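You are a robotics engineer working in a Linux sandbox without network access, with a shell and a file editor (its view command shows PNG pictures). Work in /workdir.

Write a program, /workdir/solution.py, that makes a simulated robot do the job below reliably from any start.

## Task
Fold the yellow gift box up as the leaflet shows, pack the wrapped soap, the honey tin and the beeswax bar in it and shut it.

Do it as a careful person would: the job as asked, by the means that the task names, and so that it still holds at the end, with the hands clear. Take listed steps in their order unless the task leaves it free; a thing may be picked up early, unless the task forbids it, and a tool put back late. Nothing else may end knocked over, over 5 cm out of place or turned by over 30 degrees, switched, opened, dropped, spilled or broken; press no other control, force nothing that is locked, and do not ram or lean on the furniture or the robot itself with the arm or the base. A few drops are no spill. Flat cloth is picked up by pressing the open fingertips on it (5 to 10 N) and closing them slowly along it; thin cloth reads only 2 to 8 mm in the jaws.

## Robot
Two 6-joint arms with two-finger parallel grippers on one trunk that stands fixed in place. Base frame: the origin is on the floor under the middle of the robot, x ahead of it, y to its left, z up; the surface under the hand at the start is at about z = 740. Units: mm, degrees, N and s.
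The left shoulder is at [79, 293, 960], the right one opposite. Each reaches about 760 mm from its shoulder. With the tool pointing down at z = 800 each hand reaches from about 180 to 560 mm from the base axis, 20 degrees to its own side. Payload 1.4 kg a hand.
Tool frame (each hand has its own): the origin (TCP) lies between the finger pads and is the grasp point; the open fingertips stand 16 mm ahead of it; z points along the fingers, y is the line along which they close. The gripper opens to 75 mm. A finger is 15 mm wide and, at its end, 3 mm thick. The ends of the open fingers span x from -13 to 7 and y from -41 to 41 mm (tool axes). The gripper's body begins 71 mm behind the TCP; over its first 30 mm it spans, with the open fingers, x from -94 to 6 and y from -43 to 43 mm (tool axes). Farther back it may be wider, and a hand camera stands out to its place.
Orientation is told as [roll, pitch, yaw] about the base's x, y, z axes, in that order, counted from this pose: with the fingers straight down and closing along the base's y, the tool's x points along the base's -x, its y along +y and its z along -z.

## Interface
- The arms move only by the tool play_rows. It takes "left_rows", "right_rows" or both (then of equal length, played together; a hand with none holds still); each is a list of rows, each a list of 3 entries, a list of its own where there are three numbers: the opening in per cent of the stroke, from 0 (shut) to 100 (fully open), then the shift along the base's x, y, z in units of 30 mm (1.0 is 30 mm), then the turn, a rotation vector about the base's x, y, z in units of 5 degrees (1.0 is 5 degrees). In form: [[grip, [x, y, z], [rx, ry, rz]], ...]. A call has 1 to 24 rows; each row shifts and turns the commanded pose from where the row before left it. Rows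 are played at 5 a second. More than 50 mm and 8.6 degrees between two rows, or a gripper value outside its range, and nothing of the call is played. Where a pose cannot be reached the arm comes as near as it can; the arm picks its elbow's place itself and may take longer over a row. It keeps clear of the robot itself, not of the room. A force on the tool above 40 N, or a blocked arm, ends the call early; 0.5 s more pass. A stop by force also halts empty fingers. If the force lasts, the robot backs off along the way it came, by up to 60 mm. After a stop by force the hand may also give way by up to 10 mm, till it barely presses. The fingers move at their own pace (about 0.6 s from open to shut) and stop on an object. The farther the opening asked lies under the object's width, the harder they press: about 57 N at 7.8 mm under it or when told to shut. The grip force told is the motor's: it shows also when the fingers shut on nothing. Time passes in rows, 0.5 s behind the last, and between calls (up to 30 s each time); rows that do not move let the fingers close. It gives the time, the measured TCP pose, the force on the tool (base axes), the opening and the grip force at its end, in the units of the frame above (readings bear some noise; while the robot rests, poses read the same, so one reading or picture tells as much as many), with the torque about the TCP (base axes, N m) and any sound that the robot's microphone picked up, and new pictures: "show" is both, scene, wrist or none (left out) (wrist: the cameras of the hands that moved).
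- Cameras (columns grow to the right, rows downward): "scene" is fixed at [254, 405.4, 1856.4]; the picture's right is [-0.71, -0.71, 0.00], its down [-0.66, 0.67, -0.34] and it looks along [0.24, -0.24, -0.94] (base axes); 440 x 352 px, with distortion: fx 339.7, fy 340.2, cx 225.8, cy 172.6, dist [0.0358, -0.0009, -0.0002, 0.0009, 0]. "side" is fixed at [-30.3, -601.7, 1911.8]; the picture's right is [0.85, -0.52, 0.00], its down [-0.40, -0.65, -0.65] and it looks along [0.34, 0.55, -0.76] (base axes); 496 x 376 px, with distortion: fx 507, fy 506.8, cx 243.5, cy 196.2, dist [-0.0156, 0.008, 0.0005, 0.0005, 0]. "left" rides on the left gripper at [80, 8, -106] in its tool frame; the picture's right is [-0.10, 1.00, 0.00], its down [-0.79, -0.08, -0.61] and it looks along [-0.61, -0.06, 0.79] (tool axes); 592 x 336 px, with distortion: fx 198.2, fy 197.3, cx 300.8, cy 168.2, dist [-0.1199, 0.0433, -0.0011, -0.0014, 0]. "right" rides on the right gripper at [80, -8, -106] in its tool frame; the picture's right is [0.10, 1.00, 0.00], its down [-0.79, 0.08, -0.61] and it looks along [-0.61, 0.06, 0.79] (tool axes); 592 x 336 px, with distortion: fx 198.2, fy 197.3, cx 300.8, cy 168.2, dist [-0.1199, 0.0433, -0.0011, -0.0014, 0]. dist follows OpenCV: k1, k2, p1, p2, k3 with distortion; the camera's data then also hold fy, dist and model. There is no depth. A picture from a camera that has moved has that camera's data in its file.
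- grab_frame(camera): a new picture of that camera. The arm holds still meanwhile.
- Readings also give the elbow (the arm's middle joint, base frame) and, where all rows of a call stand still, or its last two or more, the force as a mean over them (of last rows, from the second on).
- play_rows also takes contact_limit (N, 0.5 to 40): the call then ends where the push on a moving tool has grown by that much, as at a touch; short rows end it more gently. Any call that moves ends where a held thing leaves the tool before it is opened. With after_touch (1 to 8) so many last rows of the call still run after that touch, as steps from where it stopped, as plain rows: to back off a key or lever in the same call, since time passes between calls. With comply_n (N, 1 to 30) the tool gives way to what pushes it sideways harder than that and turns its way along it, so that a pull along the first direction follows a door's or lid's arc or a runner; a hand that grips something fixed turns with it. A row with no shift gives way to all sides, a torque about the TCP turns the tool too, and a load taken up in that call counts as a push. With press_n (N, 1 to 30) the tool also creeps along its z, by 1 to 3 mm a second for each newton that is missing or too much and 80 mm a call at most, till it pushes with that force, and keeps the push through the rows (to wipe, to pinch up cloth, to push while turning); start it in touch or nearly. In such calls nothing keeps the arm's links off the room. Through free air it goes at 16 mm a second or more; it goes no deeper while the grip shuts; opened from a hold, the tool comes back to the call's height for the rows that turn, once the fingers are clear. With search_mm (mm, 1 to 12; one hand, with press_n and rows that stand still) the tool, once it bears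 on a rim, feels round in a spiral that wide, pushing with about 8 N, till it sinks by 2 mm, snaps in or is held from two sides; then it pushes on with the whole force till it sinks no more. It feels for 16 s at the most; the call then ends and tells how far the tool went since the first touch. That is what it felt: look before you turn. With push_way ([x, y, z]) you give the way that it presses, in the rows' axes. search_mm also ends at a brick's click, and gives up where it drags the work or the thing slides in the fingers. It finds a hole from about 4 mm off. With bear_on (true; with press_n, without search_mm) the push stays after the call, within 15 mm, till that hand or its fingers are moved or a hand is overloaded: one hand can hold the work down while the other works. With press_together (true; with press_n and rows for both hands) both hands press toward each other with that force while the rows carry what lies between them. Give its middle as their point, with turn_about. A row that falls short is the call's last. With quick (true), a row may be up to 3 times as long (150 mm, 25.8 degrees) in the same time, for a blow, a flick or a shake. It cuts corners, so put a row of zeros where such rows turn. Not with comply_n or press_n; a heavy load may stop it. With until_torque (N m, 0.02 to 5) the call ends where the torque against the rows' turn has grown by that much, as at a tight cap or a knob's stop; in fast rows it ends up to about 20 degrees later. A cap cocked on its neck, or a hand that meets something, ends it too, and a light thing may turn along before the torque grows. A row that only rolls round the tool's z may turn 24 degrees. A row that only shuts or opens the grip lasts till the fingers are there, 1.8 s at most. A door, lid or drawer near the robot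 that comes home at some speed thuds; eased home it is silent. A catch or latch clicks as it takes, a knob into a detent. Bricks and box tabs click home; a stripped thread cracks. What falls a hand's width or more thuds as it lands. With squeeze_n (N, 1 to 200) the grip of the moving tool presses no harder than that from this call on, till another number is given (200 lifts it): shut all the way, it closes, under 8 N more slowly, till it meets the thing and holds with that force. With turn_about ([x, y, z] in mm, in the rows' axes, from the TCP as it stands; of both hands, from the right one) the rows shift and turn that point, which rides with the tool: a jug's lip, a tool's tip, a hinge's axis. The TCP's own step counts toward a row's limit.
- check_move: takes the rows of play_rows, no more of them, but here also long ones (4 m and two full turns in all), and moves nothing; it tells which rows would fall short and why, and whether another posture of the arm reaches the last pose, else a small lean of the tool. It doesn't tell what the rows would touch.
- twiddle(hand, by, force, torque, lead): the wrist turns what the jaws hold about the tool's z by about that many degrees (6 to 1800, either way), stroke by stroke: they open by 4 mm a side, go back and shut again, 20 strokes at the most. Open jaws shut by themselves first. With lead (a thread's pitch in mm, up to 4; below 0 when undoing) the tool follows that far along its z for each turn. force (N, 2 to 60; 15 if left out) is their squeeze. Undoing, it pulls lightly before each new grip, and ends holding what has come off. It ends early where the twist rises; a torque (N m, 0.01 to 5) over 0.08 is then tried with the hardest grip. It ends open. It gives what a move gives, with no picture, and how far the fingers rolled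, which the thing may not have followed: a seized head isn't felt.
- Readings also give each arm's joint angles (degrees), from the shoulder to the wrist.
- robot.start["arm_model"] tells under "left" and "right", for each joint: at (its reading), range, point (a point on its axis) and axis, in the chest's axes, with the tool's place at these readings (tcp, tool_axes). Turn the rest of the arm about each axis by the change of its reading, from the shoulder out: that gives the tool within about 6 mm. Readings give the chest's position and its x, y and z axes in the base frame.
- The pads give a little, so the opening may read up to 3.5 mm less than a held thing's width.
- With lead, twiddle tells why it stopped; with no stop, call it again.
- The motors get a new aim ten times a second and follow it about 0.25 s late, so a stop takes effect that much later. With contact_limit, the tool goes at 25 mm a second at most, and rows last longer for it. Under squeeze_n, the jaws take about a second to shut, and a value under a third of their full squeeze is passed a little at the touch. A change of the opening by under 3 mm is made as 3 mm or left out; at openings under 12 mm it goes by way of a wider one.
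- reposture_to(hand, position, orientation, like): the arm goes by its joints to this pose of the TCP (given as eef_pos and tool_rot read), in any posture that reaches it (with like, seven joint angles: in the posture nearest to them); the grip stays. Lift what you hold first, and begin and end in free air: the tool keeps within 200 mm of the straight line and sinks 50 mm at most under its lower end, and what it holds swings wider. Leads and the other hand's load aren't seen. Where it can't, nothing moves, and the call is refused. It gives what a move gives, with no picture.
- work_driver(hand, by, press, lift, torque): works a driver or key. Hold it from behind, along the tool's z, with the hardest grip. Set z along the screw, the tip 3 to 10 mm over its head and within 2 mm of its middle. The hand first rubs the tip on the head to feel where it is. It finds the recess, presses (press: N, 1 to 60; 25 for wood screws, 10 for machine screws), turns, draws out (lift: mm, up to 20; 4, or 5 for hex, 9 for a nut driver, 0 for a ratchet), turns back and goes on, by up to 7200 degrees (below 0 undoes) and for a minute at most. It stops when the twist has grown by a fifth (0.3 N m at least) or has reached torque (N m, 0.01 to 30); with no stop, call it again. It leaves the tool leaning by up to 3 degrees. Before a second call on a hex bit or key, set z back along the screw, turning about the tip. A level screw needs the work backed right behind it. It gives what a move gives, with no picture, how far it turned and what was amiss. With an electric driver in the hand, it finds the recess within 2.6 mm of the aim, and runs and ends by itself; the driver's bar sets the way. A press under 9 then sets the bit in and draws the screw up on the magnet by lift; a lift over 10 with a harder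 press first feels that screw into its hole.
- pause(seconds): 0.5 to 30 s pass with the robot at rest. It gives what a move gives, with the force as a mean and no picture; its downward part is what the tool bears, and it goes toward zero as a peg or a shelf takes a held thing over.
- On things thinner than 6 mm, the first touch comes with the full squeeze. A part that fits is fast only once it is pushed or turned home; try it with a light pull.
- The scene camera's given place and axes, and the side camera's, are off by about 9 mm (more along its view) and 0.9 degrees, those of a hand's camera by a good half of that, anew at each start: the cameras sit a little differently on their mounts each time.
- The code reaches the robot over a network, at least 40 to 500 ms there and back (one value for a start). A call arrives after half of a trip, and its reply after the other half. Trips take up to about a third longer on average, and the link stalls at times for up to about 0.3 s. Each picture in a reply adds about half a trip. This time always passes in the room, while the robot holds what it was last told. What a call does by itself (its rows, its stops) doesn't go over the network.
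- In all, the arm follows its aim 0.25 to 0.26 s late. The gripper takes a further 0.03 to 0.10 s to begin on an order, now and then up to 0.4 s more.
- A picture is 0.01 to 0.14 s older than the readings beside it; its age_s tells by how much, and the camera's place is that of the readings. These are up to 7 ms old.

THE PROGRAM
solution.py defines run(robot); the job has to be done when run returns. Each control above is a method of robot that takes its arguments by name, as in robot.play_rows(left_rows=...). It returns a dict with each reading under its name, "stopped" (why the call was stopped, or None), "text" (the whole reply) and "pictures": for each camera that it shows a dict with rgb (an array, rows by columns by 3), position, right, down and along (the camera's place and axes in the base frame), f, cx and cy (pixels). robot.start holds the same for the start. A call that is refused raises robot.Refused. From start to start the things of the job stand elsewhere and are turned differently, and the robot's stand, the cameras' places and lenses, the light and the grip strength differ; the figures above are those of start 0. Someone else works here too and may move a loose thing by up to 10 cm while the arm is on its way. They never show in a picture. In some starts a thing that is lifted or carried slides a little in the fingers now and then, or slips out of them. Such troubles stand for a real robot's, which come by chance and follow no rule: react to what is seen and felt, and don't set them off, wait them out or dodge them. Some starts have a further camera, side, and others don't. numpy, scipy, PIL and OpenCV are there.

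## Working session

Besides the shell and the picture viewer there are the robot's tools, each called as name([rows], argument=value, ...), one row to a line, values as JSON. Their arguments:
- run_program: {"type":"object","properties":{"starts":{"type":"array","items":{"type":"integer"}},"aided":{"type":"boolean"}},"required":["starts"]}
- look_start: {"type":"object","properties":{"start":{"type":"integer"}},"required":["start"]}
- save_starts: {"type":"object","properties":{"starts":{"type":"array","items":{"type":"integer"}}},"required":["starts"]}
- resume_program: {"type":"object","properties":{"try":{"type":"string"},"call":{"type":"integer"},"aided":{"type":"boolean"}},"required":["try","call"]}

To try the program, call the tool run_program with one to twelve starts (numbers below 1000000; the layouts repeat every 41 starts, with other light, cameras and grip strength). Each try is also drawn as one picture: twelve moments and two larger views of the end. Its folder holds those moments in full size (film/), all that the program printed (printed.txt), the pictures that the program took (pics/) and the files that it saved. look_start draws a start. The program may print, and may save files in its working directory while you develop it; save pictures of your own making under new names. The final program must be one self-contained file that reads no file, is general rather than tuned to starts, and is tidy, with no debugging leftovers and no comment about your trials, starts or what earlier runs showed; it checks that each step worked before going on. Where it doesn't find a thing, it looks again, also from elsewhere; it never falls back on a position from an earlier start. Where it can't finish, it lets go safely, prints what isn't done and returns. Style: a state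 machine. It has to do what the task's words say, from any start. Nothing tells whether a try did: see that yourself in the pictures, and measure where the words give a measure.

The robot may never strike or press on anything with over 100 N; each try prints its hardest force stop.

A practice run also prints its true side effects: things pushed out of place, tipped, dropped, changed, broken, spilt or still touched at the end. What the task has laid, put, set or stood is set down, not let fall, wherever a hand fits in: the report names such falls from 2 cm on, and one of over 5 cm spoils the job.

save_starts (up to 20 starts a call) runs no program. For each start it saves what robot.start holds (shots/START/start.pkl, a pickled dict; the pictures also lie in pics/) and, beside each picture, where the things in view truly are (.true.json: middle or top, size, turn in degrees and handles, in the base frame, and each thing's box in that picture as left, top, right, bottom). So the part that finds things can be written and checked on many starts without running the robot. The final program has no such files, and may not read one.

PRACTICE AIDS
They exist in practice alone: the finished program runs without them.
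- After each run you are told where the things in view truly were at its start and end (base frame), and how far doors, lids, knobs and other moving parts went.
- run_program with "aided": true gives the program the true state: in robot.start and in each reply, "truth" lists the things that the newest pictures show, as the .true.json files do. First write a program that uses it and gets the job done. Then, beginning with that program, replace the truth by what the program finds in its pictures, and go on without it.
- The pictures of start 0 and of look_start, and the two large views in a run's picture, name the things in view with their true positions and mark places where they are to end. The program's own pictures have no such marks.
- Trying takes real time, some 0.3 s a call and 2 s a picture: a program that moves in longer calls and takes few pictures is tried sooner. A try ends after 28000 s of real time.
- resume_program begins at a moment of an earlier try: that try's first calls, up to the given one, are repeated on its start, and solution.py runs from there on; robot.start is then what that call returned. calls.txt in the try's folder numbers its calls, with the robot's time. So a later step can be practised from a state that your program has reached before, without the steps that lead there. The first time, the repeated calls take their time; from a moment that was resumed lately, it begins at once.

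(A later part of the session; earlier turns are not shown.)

```bash
cd /workdir; sed -n 1,200p src/d_ops.py
```

```text
# ---------------------------------------------------------------------------------- the folds
# Each path is written for the left hand and the left side of the box, in the box's frame. It
# begins in free air, and ends there unless it is a hold. Card springs back, so each fold is
# bent well beyond its angle and kept there for some seconds.

ON_CARD, ON_TWO_CARDS = (0.8, 5), (4, 14)
UPRIGHT = 89


def mirrored_folds(folds, side):
    """The folds as the left hand would meet them if it did the job of this side."""
    if side == LEFT:
        return folds
    swap = {"left": "right", "right": "left"}
    return {" ".join(swap.get(word, word) for word in name.split()): angle for name, angle in folds.items()}


def sided(operation, side, folds, *arguments):
    return operation(mirrored_folds(folds, side), *arguments).on(side)


def pinch_pose(folds, panel, x, y, heading, camera):
    """Point and tool axes for a pinch on a panel, the fingers pointing along the flat blank's heading."""
    axes, shift = panel_frame(folds, panel)
    fingers, closing = vec(cos(heading), sin(heading), 0), camera * Z
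    return axes @ vec(x, y, 0) + shift, axes @ np.c_[np.cross(closing, fingers), closing, fingers]


def pinch(point, axes, gap, distance, squeeze, expect):
    path = Path.start(point - distance * axes[:, 2], axes, gap)
    return path.to(point, trim=3).to(gap=0, squeeze=squeeze, expect=expect)


def press(folds, x, y, axes, force, gap=0):
    point = vec(x, y, CARD)
    path = Path.start(point - 70 * axes[:, 2], axes, gap)
    return path.to(point + 8 * Z).to(point, dwell=0.2).to(force=force)


# How one hand presses the blank down, and where along the front wall the other one pushes meanwhile.
FRONT_PRESSES = [((33, y, leaning(heading, lean), vec(-4, 0, -16)), along)
                 for y, heading, lean, along in ((25, -85, 45, 35), (70, -85, 45, -20), (75, -65, 54, -20))]
BACK_PRESS = (0, 140, slanted(20, -16, 58), -18 * Z)


def rest_after(peak):
    """The angle to which a crease springs back."""
    return 0.68 * peak - 12


def grip_flat(folds, yaw):
    return press(folds, 0, 0, leaning(0, 0, yaw), -15 * Z, gap=STROKE)


def grip_front(folds, y, heading, camera):
    return pinch(*pinch_pose({"front": UPRIGHT}, "front", -93.5, y, heading, camera), 36, 85, 40, ON_CARD)


def grip_wall(folds, lean):
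    axes, point = leaning(0, lean), vec(-5, 85, 58 if lean > 45 else 48)
    path = Path.start(point - 70 * axes[:, 2] + 10 * Z, axes, 34)
    return path.to(point + 8 * Z).to(point, trim=3).to(gap=0, squeeze=40, expect=ON_TWO_CARDS)


def release(goal, distance=85):
    """The way out of a hold."""
    path = Path([goal.then(force=0 * Z, relax=True)])
    if goal.squeeze < FULL_SQUEEZE:
        path.to(gap=32, squeeze=FULL_SQUEEZE)
    return path.back(distance)


def crease_front(folds, peak, anchor, y, force=20):
    """One fingertip stands on the crease, the other takes the free edge and rolls it up."""
    axes, middle = rot(-2.2 * Y) @ leaning(0, 0, -90 * anchor), vec(-94, y, CARD / 2)
    tip = vec(0, 35.5 * anchor, 16)
    foot = middle + axes @ (tip - TIP)
    path = Path.start(middle + 70 * Z, axes, STROKE).to(middle + 8 * Z, trim=1.2)
    path.to(middle, dwell=0.2).to(force=-force * Z, dwell=0.2)
    path.to(foot, tip=tip, dwell=0.2).to(gap=57, squeeze=8, dwell=1.2)
    for angle in (0.8, 1.6, 2.4):
        path.to(axes=rot(angle * Y) @ axes, stage="ease", dwell=0.8)
    path.to(axes=rot(6 * Y) @ axes, stage="roll", stride=7)
    path.to(axes=rot(peak * Y) @ axes, stride=14, dwell=3, expect=(60, 72))
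    path.to(gap=STROKE, squeeze=FULL_SQUEEZE, force=0 * Z, stride=22, stage="leave")
    return path.to(foot + vec(0, 0, 25), rot((peak - 6) * Y) @ axes).to(foot + vec(0, 0, 85), rot(10 * Y) @ axes)


def raise_front(folds, slant, yaw, y):
    """The shut fingers follow the arc of the front wall's edge and push the wall right over."""
    def behind(angle):
        radius, thickness = np.interp(angle, (20, 50, 80, 135), (69, 64, 61, 65)), np.interp(angle, (20, 85), (13, 4.5))
        x, z = radius * cos(angle) + thickness * sin(angle), radius * sin(angle) - thickness * cos(angle)
        return vec(-WALL_X - x, y, max(z + 2, 5))

    def push(angle):
        force, way = 0.115 * (angle - max(rest, rest_after(angle))), max(angle + 5, 60)
        return dict(point=behind(angle), axes=slanted(np.clip((110 - angle) / 2.4, 0, slant), -15, yaw),
                    force=force * vec(sin(way), 0, cos(way)))

    rest = folds["front"]
    path = Path.start(behind(rest) + vec(-20, 0, 70), push(min(rest, 50))["axes"], 0)
    path.to(behind(rest) - 14 * X, trim=1.2)
    for angle in (rest + 3, *range(135 - 12 * int((124 - rest) / 12), 136, 12)):
        path.to(**push(angle), stride=12, trim=3)
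    # The wall yields slowly, and a hard push at once would squeeze the blank out from under the fingers.
    for angle, force, dwell in ((139, 7.5, 0.8), (142, 9, 1), (145, 10.5, 1), (147, 12.5, 1), (149, 14.5, 6)):
        path.to(behind(angle), force=force * vec(sin(angle + 9), 0, cos(angle + 9)), relax=True, dwell=dwell)
    for angle in (135, 115, 100, 80):
        path.to(behind(angle), force=0 * Z, stride=20)
    return path.to((-100, y, 110))


def tilted(move, angle):
    """A move on the blank when that is tipped so that its left side rises."""
    return move.turned(angle * X, vec(0, -WALL_Y, 0))


def fork(flat, bent, angle):
    """Slips the open jaws over a flap of the tipped blank and shuts them."""
    goal = tilted(Path.start(flat[0], bent[1], 50)[0], angle)
    way = rot(angle * X) @ flat[1][:, 2]
    path = Path.start(goal.point - 70 * way - 40 * goal.axes[:, 2] + 25 * Z, goal.axes, 50)
    path.to(goal.point - 70 * way).to(goal.point, dwell=0.2)
    return path.to(rot(angle * X) @ (bent[0] + WALL_Y * Y) - WALL_Y * Y, gap=0, squeeze=50, dwell=1, expect=ON_CARD)


BACK_TILTS, FLAP_TILTS = (14, 9, 4, 0), (12, 10, 5, 0)


def raise_back(folds):
    """Takes the lid by its wing and swings it over with the back wall."""
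    def wing(back, bend):
        shape = {"back": back, "left wing": bend, "lid": -max(0, back - 100)}
        return pinch_pose(shape, "left wing", 172, 92, -105, -1)

    start = min(folds["back"], 14)
    path = fork(wing(start, 0), wing(start, 12), BACK_TILTS[0])
    for back, bend, tilt in zip((4, 9, 14), (15, 18, 20), BACK_TILTS[1:]):
        path.append(tilted(path[-1].then(*wing(max(back, start), bend), stage="lower"), tilt))
    for back, bend, force in ((30, 12, 0.7), (50, 4, 1.2), (70, 0, 1.6), (90, 0, 2), (105, 0, 2.3),
                              (120, 0, 2.8), (135, 0, 3.3)):
        path.to(*wing(back, bend), force=force * vec(-sin(back), 0, cos(back)), stage="bend",
                dwell=6 * (back == 135))
    for back in (120, 105, 90, 74):
        path.to(*wing(back, 0), force=0 * Z)
    return path.to(gap=34, squeeze=FULL_SQUEEZE).back(80)


def fold_ear(folds, wall):
    """The shut fingers push an ear round."""
    name, sign = f"left {wall} ear", 1 if wall == "back" else -1
    lean, first, last = (56, 8, 40) if wall == "back" else (45, 5, 15)

    def axes(angle):
        return rot(np.interp(angle, (30, 105), (first, last)) * Z) @ rot(-lean * X) @ DOWN

    def behind(angle, distance=7):
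        return on_panel({**folds, name: angle}, name, sign * 77.5, 121, -distance)

    start = min(folds[name], 45)
    path = Path.start(behind(start, 25) - 60 * axes(0)[:, 2], axes(0), 0).to(behind(start, 25), trim=2.5)
    for angle in range(15 * math.floor(start / 15 + 0.5), 136, 15):
        force = panel_normal({**folds, name: angle}, name) * (0.4 + max(angle, 0) / 100)
        path.to(behind(angle), axes(angle), force=force)
    path.to(trim=1.5, dwell=3).to(behind(110), force=0 * Z, relax=True).to(behind(85))
    return path.to(behind(80) - 70 * axes(135)[:, 2])


def crease_flap(folds):
    """Bends a side flap up, so that it stays high enough for a finger to get under it."""
    def flap(outer, top):
        return pinch_pose({"left outer": outer, "left top": top, "left inner": top}, "left inner", 5, 200, -65, -1)

    start = float(np.clip(folds["left outer"], 0, 14))
    path = fork(flap(start, 0), flap(max(start, 4), 5), FLAP_TILTS[0])
    for outer, top, tilt in zip((15, 30, 45), (6, 5, 3), FLAP_TILTS[1:]):
        path.append(tilted(path[-1].then(*flap(outer, top), stage="lower"), tilt))
    path.to(*flap(60, 0), stage="bend").to(*flap(72, 0), trim=2.5, dwell=3.5)
    path.to(*flap(55, 0), relax=True).to(*flap(40, 0))
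    return path.to(gap=34, squeeze=FULL_SQUEEZE).back(70)


def hold_back_ear(folds):
    """Holds the box by a back ear; the second stage stands the back wall upright by it."""
    def ear(back, angle):
        return pinch_pose({"back": back, "left back ear": angle}, "left back ear", 97.5, 113, 220, -1)

    path = pinch(*ear(folds["back"], np.clip(folds["left back ear"], 60, 90)), 41, 80, 60, ON_CARD)
    path.to(*ear(max(68, min(folds["back"], 75)), UPRIGHT), force=-6 * Z)
    for back, force in ((75, 7), (82, 8), (UPRIGHT, 10)):
        path.to(*ear(back, UPRIGHT), force=-force * Z, stage="upright", stride=12)
    return path.to(force=-14 * Z)


def roll_wall(folds, height=17):
    """One finger rolls the flap up and over; both clamp the wall at this height and stroke its tab home."""
    x, gap = 5, 62
```

```bash
cd /workdir; sed -n 1,429p src/c_motion.py
```

```text
# ------------------------------------------------------------------------------------- motion

FULL_SQUEEZE = 200
FLIP = vec(1, -1, 1)


@dataclass(frozen=True, eq=False)
class Move:
    """A goal for a hand: its `tip` at `point`, with these axes, pushing with `force`."""
    point: np.ndarray
    axes: np.ndarray
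    gap: float
    force: np.ndarray
    tip: np.ndarray
    squeeze: float = FULL_SQUEEZE
    stride: float = 22      # mm a row
    stage: str = "start"    # the part of its path that the move belongs to
    trim: float = None      # the hand is corrected if it ends farther off than this
    relax: bool = False     # corrections made under load are dropped
    dwell: float = 0
    expect: tuple = None    # the range in which the opening has to end
    within: float = None    # how near the tip has to come

    def then(self, point=None, axes=None, **changes):
        once = dict(trim=None, relax=False, dwell=0, expect=None, within=None)
        return replace(self, point=self.point if point is None else np.asarray(point, float),
                       axes=self.axes if axes is None else axes, **{**once, **changes})

    def moved(self, axes, shift):
        return replace(self, point=axes @ self.point + shift, axes=axes @ self.axes, force=axes @ self.force)

    def turned(self, vector, centre):
        turn = rot(vector)
        return self.then(turn @ (self.point - centre) + centre, turn @ self.axes)

    def mirrored(self):
        return replace(self, point=self.point * FLIP, axes=self.axes * np.outer(FLIP, FLIP),
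                       force=self.force * FLIP, tip=self.tip * FLIP)


class Path(list):
    """Moves in a row; each takes from the one before what it does not change."""

    @classmethod
    def start(cls, point, axes, gap, tip=TIP):
        return cls([Move(np.asarray(point, float), axes, gap, 0 * Z, tip)])

    def to(self, point=None, axes=None, **changes):
        self.append(self[-1].then(point, axes, **changes))
        return self

    def back(self, distance):
        return self.to(self[-1].point - distance * self[-1].axes[:, 2])

    def stage(self, *names):
        return Path(move for move in self if move.stage in names)

    def on(self, side):
        """A path that was written for the left hand, for the hand of this side."""
        return self if side == LEFT else Path(move.mirrored() for move in self)


def joints_at(belief, side, move, places):
    """The joint angles of a move at one or many places of its frame, with the force's share."""
    axes, origin = table_frame(places)
    point, tool = axes @ move.point + origin, axes @ move.axes
    q = belief.joints_for(side, point - tool @ move.tip, tool)
    if move.force.any():
        arm = Posture(side, q)
        give = np.degrees(arm.torques(point, axes @ move.force) / STIFFNESS)
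        q = q + give * np.minimum(1, belief.most_give / norm(Posture(side, q + give).tcp - arm.tcp))[..., None]
    return q


ON_TABLE = vec(0, 0, 0)


class Arm:
    """What an arm has been told. Its goal is kept in the frame ON_TABLE."""

    def __init__(self, side, readings):
        self.side, self.name = side, HAND[side]
        self.gap, self.squeeze = min(readings[self.name + "_finger_gap"], STROKE), FULL_SQUEEZE
        self.goal = None
        self.restart(read_joints(readings, side))

    def restart(self, q):
        self.aim, self.sent, self.lead, self.trim = q, q, np.zeros(6), np.zeros(6)

    def command(self, aim):
        """The joint angles to send for an aim: friction is led by as much as it holds back."""
        self.lead = np.clip(self.lead + (aim - self.aim) / 0.2, -1, 1)
        self.aim = aim
        return np.clip(aim + FRICTION * self.lead, LOWEST + 0.1, HIGHEST - 0.1)

    def shifts(self, postures):
        """Shift and turn of the tool from each posture to the next, from the last one sent."""
        tool = Posture(self.side, np.vstack([self.sent, postures]))
        turns = [rotvec(b @ a.T) for a, b in zip(tool.axes, tool.axes[1:])]
        return np.diff(tool.tcp, axis=0), np.array(turns)


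class Rig:
    """Moves the arms. Forces are made by aiming beyond the contact as far as the joints yield."""

    def __init__(self, robot, belief):
        self.robot, self.belief, self.readings = robot, belief, robot.start
        self.arms = {side: Arm(side, robot.start) for side in HAND}
        self.fixed_cameras = [name for name in ("scene", "side") if name in robot.start["pictures"]]
        self.clicks = 0

    def call(self, control, **arguments):
        try:
            reply = getattr(self.robot, control)(**arguments)
        except self.robot.Refused as refusal:
            raise Trouble(f"{control} was refused: {refusal}") from None
        self.readings = {**self.readings, **reply}
        self.clicks += any("heard" in line and "click" in line for line in reply["text"].splitlines())
        return reply

    def view(self, name):
        return View(name, self.call("grab_frame", camera=name)["pictures"][name], self.readings)

    def gap(self, side):
        return self.readings[HAND[side] + "_finger_gap"]

    def joints(self, side):
        return read_joints(self.readings, side)

    def measured(self, side, tip=TIP):
        """Where a hand really is, as a move in the frame ON_TABLE."""
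        arm = self.belief.true_posture(side, self.joints(side))
        return Move(arm.tcp + arm.axes @ tip - TABLE * Z, arm.axes, self.arms[side].gap, 0 * Z, tip,
                    self.arms[side].squeeze)

    def goal(self, side, place):
        """A hand's present goal in the frame at this place."""
        axes, origin = table_frame(place)
        return self.arms[side].goal.then(stride=22).moved(axes.T, axes.T @ (TABLE * Z - origin))

    def play(self, tracks, **options):
        """Plays each hand's (joint angles, opening) pairs, split where one row would be too long."""
        arms = [self.arms[side] for side in tracks]
        postures = [np.array([arm.command(q) for q, _ in tracks[arm.side]]) for arm in arms]
        lengths = [np.maximum(norm(shifts) / 47, norm(turns) / 8.2)
                   for shifts, turns in (arm.shifts(qs) for arm, qs in zip(arms, postures))]
        parts = np.floor(np.max(lengths, 0)).astype(int) + 1
        rows, sent = {}, {}
        for arm, qs in zip(arms, postures):
            before = np.vstack([arm.sent, qs[:-1]])
            sent[arm] = np.vstack([np.linspace(a, b, n + 1)[1:] for a, b, n in zip(before, qs, parts)])
            gaps = np.repeat([gap for _, gap in tracks[arm.side]], parts)
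            rows[arm] = [[float(np.clip(100 * gap / STROKE, 0, 100)), (shift / 30).round(5).tolist(),
                          (turn / 5).round(5).tolist()] for gap, shift, turn in zip(gaps, *arm.shifts(sent[arm]))]
        for first in range(0, parts.sum(), 24):
            reply = self.call("play_rows", **{arm.name + "_rows": rows[arm][first:first + 24] for arm in arms},
                              **options)
            for arm in arms:
                arm.sent, arm.gap = sent[arm][:first + 24][-1], rows[arm][:first + 24][-1][0] * STROKE / 100
            if reply["stopped"]:
                self.cut_short(self.arms.values(), reply["stopped"])
            if "out of reach" in reply["text"]:
                self.cut_short(arms, "out of reach")

    def cut_short(self, arms, reason):
        """The robot has dropped what it was told for these arms, and keeps them where they are."""
        for arm in arms:
            arm.restart(self.joints(arm.side))
            arm.goal = self.measured(arm.side)
        if "blocked" in reason:
            self.belief.most_give = max(self.belief.most_give - 9, 65)
        raise (Slipped if "held thing left" in reason else CutShort)(f"a move was cut short: {reason}")

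    def between(self, arm, move, count):
        """The joint angles on a straight way from an arm's goal to the next."""
        old, track = arm.goal, []
        for share in np.arange(1, count + 1) / count:
            mixed = {key: getattr(old, key) * (1 - share) + getattr(move, key) * share
                     for key in ("point", "force", "tip")}
            q = joints_at(self.belief, arm.side, replace(move, axes=blend(old.axes, move.axes, share), **mixed),
                          ON_TABLE)
            if leeway(arm.side, q) < -3:
                raise Trouble(f"the {arm.name} hand cannot reach that far")
            track.append((q + arm.trim * (1 - share * move.relax), move.gap))
        arm.goal, arm.trim = move, arm.trim * (not move.relax)
        return track

    def correct(self, arm):
        """Aims again for what the arm has fallen short of its goal."""
        for _ in range(1 if arm.goal.trim > 2 else 2):
            if norm(self.measured(arm.side, arm.goal.tip).point - arm.goal.point) < arm.goal.trim:
                return
            wanted = joints_at(self.belief, arm.side, arm.goal.then(force=0 * Z), ON_TABLE)
            arm.trim = arm.trim + np.clip(0.8 * (wanted - self.joints(arm.side)), -5, 5)
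            self.play({arm.side: self.between(arm, replace(arm.goal, relax=False), 1)})

    def follow(self, paths, place):
        """Takes one hand, or both in step, along paths that are given in the frame at this place."""
        axes, origin = table_frame(place)
        arms = [self.arms[side] for side in paths]
        tracks, options = {side: [] for side in paths}, {}

        def flush():
            if tracks[arms[0].side]:
                self.play(tracks, **options)
            for track in (*tracks.values(), options):
                track.clear()

        def rest(count):
            for track in tracks.values():
                track += track[-1:] * count

        for moves in zip(*paths.values()):
            moves = [move.moved(axes, origin - TABLE * Z) for move in moves]
            first, move = arms[0], moves[0]
            if len(arms) == 1 and move.squeeze != first.squeeze:
                flush()
                options["squeeze_n"] = first.squeeze = move.squeeze
            if move.gap != first.goal.gap:
                rest(1)
            count = max(rows_between(arm.goal, goal) for arm, goal in zip(arms, moves))
            for arm, goal in zip(arms, moves):
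                tracks[arm.side] += self.between(arm, goal, count)
            if move.trim:
                flush()
                self.correct(first)
            if move.dwell > 1 or (move.dwell and move.trim):
                flush()
                self.call("pause", seconds=max(move.dwell, 0.5))
            else:
                rest(round(5 * move.dwell))
            if move.expect or move.within:
                flush()
                self.verify(first)
        flush()

    def verify(self, arm):
        goal, gap = arm.goal, self.gap(arm.side)
        if goal.expect and not goal.expect[0] <= gap <= goal.expect[1]:
            raise Trouble(f"the {arm.name} fingers are {gap:.1f} mm apart, not {goal.expect[0]} to {goal.expect[1]}")
        miss = norm(self.measured(arm.side, goal.tip).point - goal.point)
        if goal.within and miss > goal.within:
            raise Trouble(f"the {arm.name} hand has stopped {miss:.0f} mm short")

    def swing(self, side, route, gap):
        """Moves an arm by its joints through the postures of a route in free air."""
        arm, track = self.arms[side], []
        for a, b in zip([arm.aim, *route], route):
            shifts, turns = arm.shifts(np.linspace(a, b, 9))
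            count = math.ceil(8 * max(norm(shifts[1:]).max() / 42, norm(turns[1:]).max() / 7.5, 0.01))
            track += list(np.linspace(a, b, count + 1)[1:])
        track.insert(-1, 0.7 * track[-1] + 0.3 * [arm.aim, *track][-2])
        arm.trim = np.zeros(6)
        self.play({side: [(q, arm.gap if k < 0.4 * (len(track) - 1) else gap) for k, q in enumerate(track)]})
        tool = self.belief.true_posture(side, route[-1])
        arm.goal = Move(tool.tcp + tool.axes @ TIP - TABLE * Z, tool.axes, gap, 0 * Z, TIP, arm.squeeze)

    def resync(self, side):
        """In free air: makes the robot's commanded pose the one that the arm is at."""
        name, q = HAND[side], self.joints(side)
        self.call("reposture_to", hand=name, position=list(self.readings[name + "_eef_pos"]),
                  orientation=list(self.readings[name + "_tool_rot"]))
        self.arms[side].restart(q)
        self.arms[side].goal = self.measured(side)


def rows_between(old, new):
    shift = max(norm(new.point - old.point), norm(new.point - new.axes @ new.tip - old.point + old.axes @ old.tip))
    turn = norm(rotvec(new.axes @ old.axes.T))
    return max(1, math.ceil(max(shift, 3.5 * turn) / new.stride - 0.05), math.ceil(norm(new.force - old.force) / 4))


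# ----------------------------------------------------------------------------------- planning

@dataclass
class Task:
    """A path for one hand, and the move at which the other hand stays meanwhile."""
    side: int
    path: list
    partner: Move = None


def grid(step, *spans):
    """Places within these spans of x, y and yaw, so many millimetres and half as many degrees apart."""
    ranges = [np.arange(low, high + 1, step / share) for (low, high), share in zip(spans, (1, 1, 2))]
    return np.array(list(itertools.product(*ranges)))


PLACES, FINE_PLACES = (grid(step, (260, 560), (-40, 400), (-60, 60)) for step in (20, 10))
SHIFTS, NUDGES = (grid(10, (-40, 120), (-100, 100), (-turn, turn)) for turn in (0, 30))
FOOTING = np.array([(x, y, 0) for x in (-55, 55) for y in (-150, 150)], float)
FLAT_FOOTING = np.vstack([FOOTING, [(-135, -50, 0), (-135, 50, 0)]])


def apart(first, second):
    """The least distance between two sets of spheres."""
    (a, ra), (b, rb) = first, second
    squares = dot(a, a)[..., None] + dot(b, b)[..., None, :] - 2 * a @ np.swapaxes(b, -1, -2)
    return (np.sqrt(np.maximum(squares, 0)) - ra[:, None] - rb).min((-2, -1))


class Planner:
    """Finds places for the box at which the arms can work, and free ways for the arms."""

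    def __init__(self, belief):
        self.belief, self.solids, self.table_edge, self.table_sides = belief, {}, 0.0, None
        self.random = np.random.default_rng(0)

    def set_solid(self, name, corners):
        self.solids[name] = np.unique(ConvexHull(corners).equations.round(4), axis=0)

    def set_table(self, points):
        """Notes how far the table surely reaches, from the points of things that lie on it."""
        self.table_edge, self.table_sides = points[:, 0].min() - 20, ConvexHull(points[:, :2]).equations

    def off_known_table(self, points):
        return (points[..., :2] @ self.table_sides[:, :2].T + self.table_sides[:, 2]).max((-2, -1))

    def clearance(self, points, radii=0.0, skip=()):
        """The least distance of spheres from the things that stand on the table."""
        least = np.full(points.shape[:-2], 200.0)
        for name, planes in self.solids.items():
            if name not in skip:
                least = np.minimum(least, ((points @ planes[:, :3].T + planes[:, 3]).max(-1) - radii).min(-1))
        return least

    def spheres(self, side, move, places):
        axes, origin = table_frame(places)
        tool = axes @ move.axes
        return Posture(side, inverse(side, axes @ move.point + origin - tool @ move.tip, tool)).spheres(move.gap)

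    def leeway(self, side, move, places):
        moves = (move, move.then(force=0 * Z))[:1 + (norm(move.force) > 4)]
        return np.min([leeway(side, joints_at(self.belief, side, move, places)) for move in moves], 0)

    def box_clearance(self, folds, places):
        return self.clearance(placed(places, np.vstack(panel_points(folds, "rim"))[::2]))

    def comfort(self, places, tasks, shapes, footing, keep=80, cost=0.0):
        """For each place, how much room the tasks have there less the cost; -inf without room."""
        score = np.where(placed(places, footing)[..., 0].min(-1) >= self.table_edge, 12.0, -np.inf)
        poses = [(task.side, move) for task in tasks for move in task.path]
        poses += [(-task.side, task.partner) for task in tasks if task.partner]
        alive = np.flatnonzero(score > 0)
        for side, move in poses[::5] + poses:
            score[alive] = np.minimum(score[alive], self.leeway(side, move, places[alive]))
            alive = alive[score[alive] > 1]
        room = np.min([self.box_clearance(folds, places[alive]) for folds in shapes] + [36 + 0 * alive], 0)
        best = np.argsort(-np.where(room > 6, (score - cost)[alive] + room / 4, -np.inf))[:keep]
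        alive, room = alive[best], room[best]
        for task in tasks:
            partner = task.partner and self.spheres(-task.side, task.partner, places[alive])
            if partner:
                room = np.minimum(room, self.clearance(*partner))
            for move in task.path:
                spheres = self.spheres(task.side, move, places[alive])
                room = np.minimum(room, self.clearance(*spheres))
                if partner:
                    room = np.minimum(room, apart(spheres, partner) - 6)
        result = np.full(len(places), -np.inf)
        result[alive] = np.where(room > 6, score[alive] + room / 4, -np.inf)
        return result - cost

    def comfort_here(self, tasks, shapes=(), footing=FOOTING):
        return self.comfort(self.belief.place[None], tasks, shapes, footing)[0]

    def carry_room(self, side, grip, legs):
        """Whether a hand can slide the box from place to place without touching anything."""
        way = np.vstack([np.linspace(a, b, 8) for a, b in zip(legs, legs[1:])])
        room = np.minimum(self.box_clearance(self.belief.folds, way), self.clearance(*self.spheres(side, grip, way)))
        return self.leeway(side, grip, way).min() > -1 and room.min() > min(room[0] - 3, 6)

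    def station(self, side, grip, tasks, shapes, places, flat):
        """(score, places on the way): the best place for the tasks that this grip can slide the box to."""
        here = self.belief.place
        places, footing = np.vstack([here, places]), FLAT_FOOTING if flat else FOOTING
        cost = norm((places - here) * (1, 1, 3 + 3 * flat)) / 60 + 3 * (np.arange(len(places)) > 0)
        scores = self.comfort(places, [Task(side, [grip]), *tasks], shapes, footing, cost=cost)
        for index in np.argsort(-scores)[:min(12, np.isfinite(scores).sum())]:
            goal = places[index]
            if index == 0:
                return scores[0], []
            shifts = [(0, 0, 0)] + [(x, y, 0) for x in (-60, 0, 60) for y in (-60, 0, 60)]
            for shift, turned in itertools.product(shifts, (0.5, 0, 1)):
                via = here + (goal - here) * (0.5, 0.5, turned) + shift
                on_table = placed(via, FOOTING)[:, 0].min() >= self.table_edge - 20
                if on_table and self.carry_room(side, grip, [here, via, goal]):
                    return scores[index], [via, goal]
        return -np.inf, None

    def route(self, side, start, goal, gap, other, load=0.0):
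        """Postures that lead an arm from start to goal, clear of the box and of everything else."""
        card = cKDTree(placed(self.belief.place, np.vstack(panel_points(self.belief.folds, "cloud"))))

        def shortfall(routes):
            legs = np.linspace(routes[:, :-1], routes[:, 1:], 9, axis=2).reshape(len(routes), -1, 6)
            arm = self.belief.true_posture(side, legs)
            centres, radii = arm.spheres(gap)
            hand = centres[..., 8:, :]
            room = np.min([(card.query(hand, distance_upper_bound=80)[0] - radii[8:]).min(-1),
                           (centres[..., 2] - radii).min(-1) - TABLE, self.clearance(centres, radii),
                           apart((centres, radii), other) - 20, 4 * leeway(side, legs) + 20], 0)
            if load:
                room = np.min([room, card.query(arm.tcp)[0] - load, self.clearance(arm.tcp[..., None, :], load),
                               arm.tcp[..., 2] - load - TABLE], 0)
            # Near its ends a route cannot have more room than the ends themselves.
            ends = [room[:, [k]] - 4 + 0.25 * norm(arm.tcp - arm.tcp[:, [k]]) for k in (0, -1)]
            return (np.minimum(np.minimum(*ends), 24) - room).max(1)

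        def length(routes):
            return np.abs(np.diff(routes, axis=1)).max(2).sum(1)

        if shortfall(np.array([[start, goal]]))[0] <= 0:
            return [goal]
        heights = (40, 100, 180)
        routes = [[start, lifted(start + a * (goal - start), up), lifted(goal + b * (start - goal), down), goal]
                  for up, down in itertools.product(heights, heights) for a, b in ((0, 0), (0.3, 0.3))]
        routes = np.array(routes)
        for attempt in range(6):
            missing = shortfall(routes)
            order = np.argsort(length(routes) + 40 * np.maximum(missing, 0))
            if missing[order[0]] <= 2 * attempt:
                return list(routes[order[0], 1:])
            parents = routes[np.resize(order[:5], 50)]
            parents[5:, 1:3] += self.random.normal(0, (10, 10, 14, 16, 16, 25), (45, 2, 6))
            routes = np.clip(parents, LOWEST, HIGHEST)
        raise Trouble(f"there is no free way for the {HAND[side]} arm")
```

```bash
cd /workdir; sed -n 1,470p src/e_job.py
```

```text
# -------------------------------------------------------------------------- the state machine

class State(enum.Enum):
    SURVEY = "finding the blank"
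    CALIBRATE = "measuring the arms against the blank"
    CREASE_FRONT = "creasing the front wall"
    RAISE_FRONT = "raising the front wall"
    RAISE_BACK = "raising the back wall"
    FOLD_EARS = "folding the ears in"
    CREASE_FLAP = "bending a side flap up"
    ROLL_WALL = "rolling a side wall in"
    PACK = "packing"
    CREASE_TUCK = "folding the tuck flap"
    FOLD_WING = "folding a wing"
    SHUT_LID = "shutting the lid"
    PRESS_LID = "pressing the lid home"
    FINISH = "taking the hands away"
    DONE = "done"


GRIPS = {"flat": (grip_flat, [(0,), (-45,), (45,)]),
         "front": (grip_front, [(45, 0, -1), (50, -30, 1)]),
         "wall": (grip_wall, [(52,)])}
PARKED = {LEFT: vec(45, -10, 100, 80, 0, 0), RIGHT: vec(-25, -10, 100, 80, 0, 0)}
LATCHED = {"outer": 90, "top": 81, "inner": 99, "front ear": 89.5, "back ear": 89.5}
CURLED = {"outer": 48, "top": 56, "inner": 49, "front ear": 85, "back ear": 85}
CLAMP_HEIGHTS = (17, 28, 14, 28, 20)
PACKING_ORDER, PACK_HEIGHT = (WAX, SOAP, TIN), 115
LOOKOUTS = [(480, -280), (620, -130), (440, -20), (340, -200), (600, -420)]
SPARE_SPOTS = list(itertools.product(range(320, 601, 25), range(-440, -19, 25)))
CREASE_PEAKS = (52, 43, 34)
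PUSHING_YAWS = (70, -100, 90, -120)
MOST_TRIES = 5
AMPLE = 12


def slants_for(angle):
    """The slants at which the fingers get under a front wall that stands so far up."""
    return (25, 16, 7)[:1 + (angle > 13) + (angle > 19)]


def bends_back(fold):
    """Whether anything but the table keeps a fold from going below zero."""
    return fold.endswith(("ear", "wing", "lid", "tuck"))


class Job:
    def __init__(self, robot):
        self.belief = Belief()
        self.rig, self.planner = Rig(robot, self.belief), Planner(self.belief)
        self.first_views = [View(name, picture, robot.start) for name, picture in robot.start["pictures"].items()]
        self.views = []
        self.holds = {LEFT: None, RIGHT: None}      # the kind of hold that each hand has on the box
        self.engaged = set()                        # the hands that are not in free air
        self.load = None                            # the carrying hand, and how to put its good back
        self.spots = {}                             # where each good was last seen
        self.board = None
        self.pushes, self.last_way = 0, None        # how often the front wall has been pushed over, and how
        self.slid = False                           # whether the blank gave way to the last of these pushes
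        self.flat_ears = {name for name in FOLDS if name.endswith("ear")}
        self.surveyed = self.creased = self.finished = False
        self.calibrated, self.rolled, self.latched, self.packed = set(), set(), set(), set()
        self.tries = collections.Counter()

    # ------------------------------------------------------------------------- transitions

    def run(self):
        state, subject = self.next_state()
        while state is not State.DONE:
            self.tries[state, subject] += 1
            if self.tries[state, subject] > MOST_TRIES:
                return self.give_up(state, subject)
            try:
                getattr(self, state.name.lower())(*[subject] * (subject is not None))
            except Shifted:
                self.tries[state, subject] -= 0.5
            except Trouble as trouble:
                print(f"Trouble in {state.value}: {trouble}")
                self.recover()
            state, subject = self.next_state()
        print("The box is folded, packed and shut.")

    def next_state(self):
        """The first step that the box, as last seen, still needs."""
        folds = self.belief.folds
        if not self.surveyed:
            return State.SURVEY, None
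        for side in set(HAND) - self.calibrated:
            return State.CALIBRATE, side
        if folds["back"] < 40:
            if folds["front"] < 4 or not self.creased:
                return State.CREASE_FRONT, None
            doubtful = self.slid or folds["front"] < 86
            if folds["front"] < 78 or (doubtful and self.pushes < 2):
                return State.RAISE_FRONT, None
            return State.RAISE_BACK, None
        loose = [side for side in (RIGHT, LEFT) if side not in self.latched]
        for side in loose:
            if side not in self.rolled and self.open_ears(side):
                return State.FOLD_EARS, side
            if side not in self.rolled and folds[SIDE[side] + "outer"] < 17:
                return State.CREASE_FLAP, side
        for side in loose:
            return State.ROLL_WALL, side
        for good in PACKING_ORDER:
            if good not in self.packed:
                return State.PACK, good
        if folds["lid"] < 55:
            if folds["tuck"] < 62:
                return State.CREASE_TUCK, None
            for side in (RIGHT, LEFT):
                if folds[SIDE[side] + "wing"] < 82:
                    return State.FOLD_WING, side
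            return State.SHUT_LID, None
        if folds["lid"] < 86:
            return State.PRESS_LID, None
        return (State.DONE if self.finished else State.FINISH), None

    def open_ears(self, side):
        return [wall for wall in ("front", "back") if self.belief.folds[f"{SIDE[side]}{wall} ear"] < 52]

    def recover(self):
        """Lets go of everything, takes the hands away and measures the whole box again."""
        for step in (self.put_back, self.back_out, self.park, self.look_again):
            try:
                step()
            except (Trouble, Shifted) as trouble:
                print(f"Trouble in recovering: {trouble}")

    def give_up(self, state, subject):
        self.recover()
        subject = f" ({HAND.get(subject) or subject.name})" if subject else ""
        unpacked = ", ".join(good.name for good in GOODS if good not in self.packed) or "none"
        print(f"Not done: {state.value}{subject} keeps failing. Side walls latched: {len(self.latched)} of 2. "
              f"Goods not packed: {unpacked}. Lid at {self.belief.folds['lid']:.0f} of 90 degrees.")

    # ---------------------------------------------------------------------------- looking

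    def look(self, sides=(), check=()):
        """Measures the box, above all the folds to check. Raises Shifted if it has been moved."""
        names = self.rig.fixed_cameras[:2 if check else 1] + [HAND[side] for side in sides]
        self.views = [self.rig.view(name) for name in names]
        belief, before = self.belief, self.belief.place
        mean, cov = belief.mean.copy(), belief.cov.copy()
        for turn, distance in ((0, 0), (24, 100), (60, 260)):
            if distance:
                belief.locate(self.views[0], turn, distance)
                belief.fit(self.views)
            for name in check:
                belief.sweep(self.views, name, np.arange(-42 if bends_back(name) else 0, 125, 6), 300)
            if belief.fit(self.views):
                break
            belief.mean, belief.cov = mean.copy(), cov.copy()
        else:
            belief.loosen("place", (10, 10, 4))
            raise Trouble("the box does not look as expected")
        if not check and norm((belief.place - before) * (1, 1, 3)) > 22:
            raise Shifted("the box has been moved")

    def expect(self, sigma=6, **angles):
        """Notes what a step should have made of the folds, and that it may have moved the box."""
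        for name in self.free_folds():
            self.belief.loosen(name, 3.5 if abs(self.belief[name][0]) > 10 else 1)
        for name, angle in angles.items():
            self.belief.reset(name, angle, sigma)
        self.belief.loosen("place", (3, 3, 1.5))

    def free_folds(self):
        fast = {SIDE[side] + name for side in self.latched for name in LATCHED}
        fast |= {SIDE[side] + name for side in self.rolled for name in CURLED if name != "outer"}
        fast |= {"front", "back"} if self.latched else set()
        fast |= {prefix + "wing" for prefix in SIDE.values() if self.belief[prefix + "wing"][0] > 82}
        return [name for name in FOLDS if name not in fast | self.flat_ears and "top" not in name]

    def look_again(self):
        if not self.surveyed or len(self.calibrated) < 2:
            return
        self.belief.loosen("place", (10, 10, 5))
        self.look([LEFT, RIGHT], self.free_folds())

    def note_goods(self, views, goods=GOODS):
        """Notes where these views show the goods that lie outside the box."""
        card = placed(self.belief.place, np.vstack(panel_points(self.belief.folds, "cloud")))
        found = {}
        for good in goods:
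            spots = [(misfit + bool(view.side), place) for view in views
                     for misfit, place in spot_good(good, view, self.belief.camera(view), TABLE + BOARD_SIZE[2])
                     if self.planner.clearance(placed(place, Z[None]), skip=("board", *GOODS)) > 25
                     and norm(card[card[:, 2] < TABLE + 30, :2] - place[:2]).min() > 15
                     and all(norm(place[:2] - other[:2]) > 30 for other in found.values())]
            if spots:
                found[good] = min(spots, key=lambda spot: spot[0])[1]
        for good, place in found.items():
            self.note_spot(good, place)
        return found

    def note_spot(self, good, place):
        self.spots[good] = place
        self.planner.set_solid(good, block(place, good.length, good.width, BOARD_SIZE[2] + good.height))

    def forget(self, good):
        del self.planner.solids[good]
        return self.spots.pop(good)

    def note_room(self, views):
        """Notes the leaflet, the goods, their board, and how near the table surely reaches."""
        for view in views:
            corners = None if view.side else spot_leaflet(view, self.belief.camera(view))
            if corners is not None:
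                self.planner.set_solid("leaflet", corners)
                break
        self.note_goods(views)
        known = [np.vstack(self.belief.rims())]
        self.board = spot_board(views[0], self.belief.camera(views[0]), list(self.spots.values()))
        if self.board is not None:
            known.append(block(self.board, *BOARD_SIZE))
            self.planner.set_solid("board", known[-1])
        self.planner.set_table(np.vstack(known))

    # ----------------------------------------------------------------------------- moving

    def follow(self, side, path, place=None):
        self.rig.follow({side: path}, self.belief.place if place is None else place)

    def arm_spheres(self, side, q=None):
        q = self.rig.joints(side) if q is None else q
        return self.belief.true_posture(side, q).spheres(self.rig.arms[side].gap)

    def travel(self, side, q, gap=None):
        arm = self.rig.arms[side]
        gap = arm.gap if gap is None else gap
        load = 45 if self.load else 0
        width = self.rig.gap(side) if self.load else (gap + arm.gap) / 2
        self.rig.swing(side, self.planner.route(side, arm.aim, q, width, self.arm_spheres(-side), load), gap)

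    def make_way(self, side, obstacles):
        """Draws a free arm back until it is well clear of these sets of spheres."""
        for share in (0, 0.35, 0.7, 1):
            q = self.rig.arms[side].aim
            q = q + share * (PARKED[side] - q)
            if self.holds[side] or min(apart(self.arm_spheres(side, q), s) for s in obstacles) > 55:
                break
        if share:
            self.travel(side, q)

    def go_to(self, side, path, place):
        """Brings a hand to the beginning of a path and the other one out of the way."""
        self.let_go(side)
        self.make_way(-side, [self.planner.spheres(side, move, place) for move in path])
        self.travel(side, joints_at(self.belief, side, path[0], place), path[0].gap)

    def begin(self, side, operation, *arguments):
        """Goes to where an operation begins, looks from there and returns its path as then seen."""
        self.go_to(side, sided(operation, side, self.belief.folds, *arguments), self.belief.place)
        self.look([side])
        self.engaged.add(side)
        return sided(operation, side, self.belief.folds, *arguments)

    def end(self, side, *also, **angles):
        """After an operation: measures the folds that it should have made or may have changed."""
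        self.engaged.discard(side)
        self.expect(**angles)
        self.look([side], [*angles, *also])

    def hold(self, side, kind, operation, *arguments):
        path = self.begin(side, operation, *arguments)
        self.follow(side, path.stage("start"))
        self.holds[side] = kind
        self.belief.loosen("place", (1.5, 1.5, 0.7))
        return path

    def held(self, side):
        return self.rig.goal(side, self.belief.place)

    def let_go(self, side):
        if self.holds[side]:
            self.holds[side] = None
            self.follow(side, release(self.held(side)))
            self.engaged.discard(side)
            self.belief.loosen("place", (2, 2, 1))

    def park(self):
        for side in sorted(HAND, key=lambda side: -self.rig.readings[HAND[side] + "_eef_pos"][2]):
            self.let_go(side)
            self.travel(side, PARKED[side])

    def back_out(self):
        """Withdraws the hands from wherever a step has left them, one that holds the box last."""
        for side in sorted(self.engaged, key=lambda side: bool(self.holds[side])):
            try:
                self.withdraw(side)
            except Trouble as trouble:
                print(f"Trouble in withdrawing: {trouble}")
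                self.rig.swing(side, [lifted(self.rig.joints(side), 70)], self.rig.arms[side].gap)
            self.holds[side] = None
            self.engaged.discard(side)
        for side in HAND:
            self.rig.resync(side)

    def withdraw(self, side):
        gap = self.rig.gap(side)
        pinching = self.rig.arms[side].gap < gap - 0.8 or self.holds[side] in ("front", "wall", "ear")
        self.rig.swing(side, [self.rig.joints(side)], min(gap + 24 * pinching, STROKE))
        start = self.rig.arms[side].goal.then(squeeze=FULL_SQUEEZE)
        ends = [start.then(start.point - length * start.axes[:, 2] + rise * Z)
                for length, rise in ((100, 10), (60, 50), (20, 80))]
        end = max(ends, key=lambda move: min(self.planner.leeway(side, move, ON_TABLE), 3))
        self.follow(side, [start, end], ON_TABLE)

    def put_back(self):
        load, self.load = self.load, None
        if load and self.rig.gap(load[0]) > 10:
            side, path, place = load
            if side in self.engaged:
                start = self.rig.measured(side)
                self.follow(side, [start.then(vec(*start.point[:2], PACK_HEIGHT))], ON_TABLE)
            self.travel(side, joints_at(self.belief, side, path[0], place))
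            self.follow(side, path, place)

    def carry(self, side, legs):
        """Slides the box, which this hand holds, through these places."""
        grip, start = self.held(side), self.belief.place
        way = np.vstack([np.linspace(a, b, 4)[1:] for a, b in zip([start, *legs], legs)])
        card = np.vstack(panel_points(self.belief.folds, "rim"))
        self.make_way(-side, [self.planner.spheres(side, grip, place) for place in way]
                      + [(placed(place, card), np.full(len(card), -25)) for place in way])

        def at(place, lift, force):
            axes, origin = table_frame(place)
            return grip.then(grip.point + lift * Z, stride=16).moved(axes, origin - TABLE * Z).then(force=force)

        if self.holds[side] == "flat":
            # The fingertips only both bear on the card, and turn it, while they do not pull it.
            path = Path()
            for place, before in zip(way[2::3], [start, *legs]):
                pull = vec(*(place - before)[:2], 0)
                path += [at(vec(*before[:2], place[2]), 0, grip.force).then(dwell=0.4),
                         at(place, 0, grip.force + 7 * pull / (norm(pull) + 1)).then(dwell=0.4),
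                         at(place, 0, grip.force).then(dwell=0.2)]
        else:
            path = Path(at(place, 1, 0 * Z) for place in way)
            path.append(at(way[-1], 0, grip.force[2] * Z).then(trim=2.5, expect=(0.8, 14)))
        self.belief.mean[self.belief.slots["place"]] = legs[-1]
        self.belief.loosen("place", (3, 3, 1.5))
        self.follow(side, path, ON_TABLE)

    def plan_station(self, side, kind, tasks, shapes, places):
        """(score, side, grip's arguments, places on the way) for each way this hand can bring the box."""
        operation, options = GRIPS[kind]
        if self.holds[side] == kind:
            grips = [(None, self.held(side))]
        else:
            paths = [(option, sided(operation, side, self.belief.folds, *option)) for option in options]
            grips = [(option, path[-1]) for option, path in paths
                     if self.planner.comfort_here([Task(side, path)], footing=FOOTING * 0.3) > 0]
        plans = []
        for option, grip in grips:
            exit_ = Task(side, release(grip)[-1:])
            score, legs = self.planner.station(side, grip, [exit_, *tasks(grip)], shapes, places, kind == "flat")
            if legs is not None:
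                plans.append((score, side, option, legs))
        return plans

    def station(self, holders, kind, tasks, shapes=(), liked=()):
        """Has one of the holders take the box and slide it to where `tasks(side, grip)` have room."""
        shapes = [self.belief.folds] + [{**self.belief.folds, **shape} for shape in shapes]
        for relayed, (attempt, places) in itertools.product((False, True), enumerate([*liked, PLACES, FINE_PLACES])):
            if relayed and not attempt:
                self.relay(holders, kind)
            plans = [plan for side in holders
                     for plan in self.plan_station(side, kind, functools.partial(tasks, side), shapes, places)]
            if plans:
                _, side, option, legs = max(plans, key=lambda plan: plan[0] + 2 * (plan[1] == holders[0]))
                self.bring(side, kind, option, legs)
                return side
        raise Trouble("there is no place with room for this step")

    def relay(self, holders, kind):
        """Has the other hand slide the box to where a holder can take it."""
        operation, options = GRIPS[kind]
        plans = []
        for side, option in itertools.product(holders, options):
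            task = Task(side, sided(operation, side, self.belief.folds, *option))
            plans += self.plan_station(-side, kind, lambda grip: [task], [self.belief.folds], PLACES)
        if plans:
            _, side, option, legs = max(plans, key=lambda plan: plan[0])
            self.bring(side, kind, option, legs)

    def bring(self, side, kind, option, legs):
        if option is not None:
            self.let_go(-side)
            self.hold(side, kind, GRIPS[kind][0], *option)
            if kind == "front":
                self.belief.reset("front", UPRIGHT - 1, 2)
        if legs:
            self.let_go(-side)
            self.carry(side, legs)

    def bear_down(self, side, force):
        self.follow(side, [self.held(side).then(force=-force * Z)])

    # ------------------------------------------------------------------------- the states

    def survey(self):
        aside = vec(15 * (self.tries[State.SURVEY, None] - 1), 0, 0, 0, 0, 0)
        for side, arm in self.rig.arms.items():
            self.rig.swing(side, [lifted(arm.aim, 50), PARKED[side] + side * aside], STROKE)
        fixed = [self.rig.view(name) for name in self.rig.fixed_cameras]
        for view in fixed:
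            self.belief.reset("place", (420, 150, 0), (300, 300, 90))
            self.belief.locate(view, 88, 300)
            if self.belief.fit([view]):
                break
        else:
            raise Trouble("the blank is not to be seen")
        self.note_room(fixed)
        self.surveyed = True

    def calibrate(self, side):
        """Photographs the flat blank from several postures, which tells the arm's errors."""
        shots = []
        for q, gap in zip(self.viewpoints(side), itertools.cycle((STROKE, 35, 10))):
            self.travel(side, q, gap)
            shots.append([self.rig.view("scene"), self.rig.view(HAND[side])])
        self.travel(side, PARKED[side])
        hand_views = [view for view in self.first_views if view.side == side] + [shot[1] for shot in shots]
        self.belief.fit_mount(side, hand_views)
        matches = 0
        for self.views in shots:
            if not self.belief.fit(self.views[:1]):
                self.belief.locate(self.views[0], 48, 160)
            matches += self.belief.fit(self.views)
        if matches < len(shots) - 2:
            raise Trouble(f"the {HAND[side]} camera does not see the blank well")
        self.calibrated.add(side)
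        if len(self.calibrated) == 2:
            self.views = [self.rig.view(name) for name in self.rig.fixed_cameras]
            self.belief.fit(self.views)
            self.note_room(self.views + [view for view in self.first_views if view.side == RIGHT])

    def viewpoints(self, side, count=6):
        """Unlike postures from which a hand's camera sees the blank, in a short order."""
        centre = vec(*self.belief.place[:2], TABLE)
        bearing = atan2(*(centre - shoulder_of(side))[1::-1])
        low, high = np.r_[bearing - 35, LOWEST[1:] + 8], np.r_[bearing + 35, HIGHEST[1:] - 8]
        q = self.planner.random.uniform(low, high, (40000, 6))
        arm = Posture(side, q)
        eye, sight = arm.tcp + arm.axes @ EYE, arm.axes @ SIGHT
        distance = norm(centre - eye)
        good = ((dot(centre - eye, sight) > 0.9 * distance) & (eye[:, 2] - TABLE > 0.55 * distance) & (distance > 200)
                & (arm.axes[:, 2, 2] < -0.6) & (arm.tcp[:, 2] > TABLE + 60))
        q, distance = q[good], distance[good]
        spheres = Posture(side, q).spheres(STROKE)
        room = np.min([self.planner.clearance(*spheres), apart(spheres, self.arm_spheres(-side)) - 30,
                       (spheres[0][..., 2] - spheres[1]).min(-1) - TABLE, 6 * leeway(side, q)], 0)
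        candidates = q[room > 45][np.argsort(distance[room > 45])[:max(30, (distance[room > 45] < 310).sum())]]
        if len(candidates) < count:
            raise Trouble("there is no room to look at the blank")
        chosen = [candidates[norm(candidates - self.rig.arms[side].aim).argmin()]]
        while len(chosen) < count:
            distances = norm((candidates[:, None] - chosen) * (2, 1, 1, 1, 1, 0.6)).min(1)
            chosen.append(candidates[np.argsort(distances)[int(0.85 * len(distances))]])
        orders = ([chosen[0], *rest] for rest in itertools.permutations(chosen[1:]))
        return min(orders, key=lambda order: np.abs(np.diff([*order, PARKED[side]], axis=0)).max(1).sum())

    def first_with_room(self, ways, footing=FOOTING):
        """Of (way, tasks) in the order of liking, the first with ample room here, or the best, or None."""
        best = (-np.inf, None)
```

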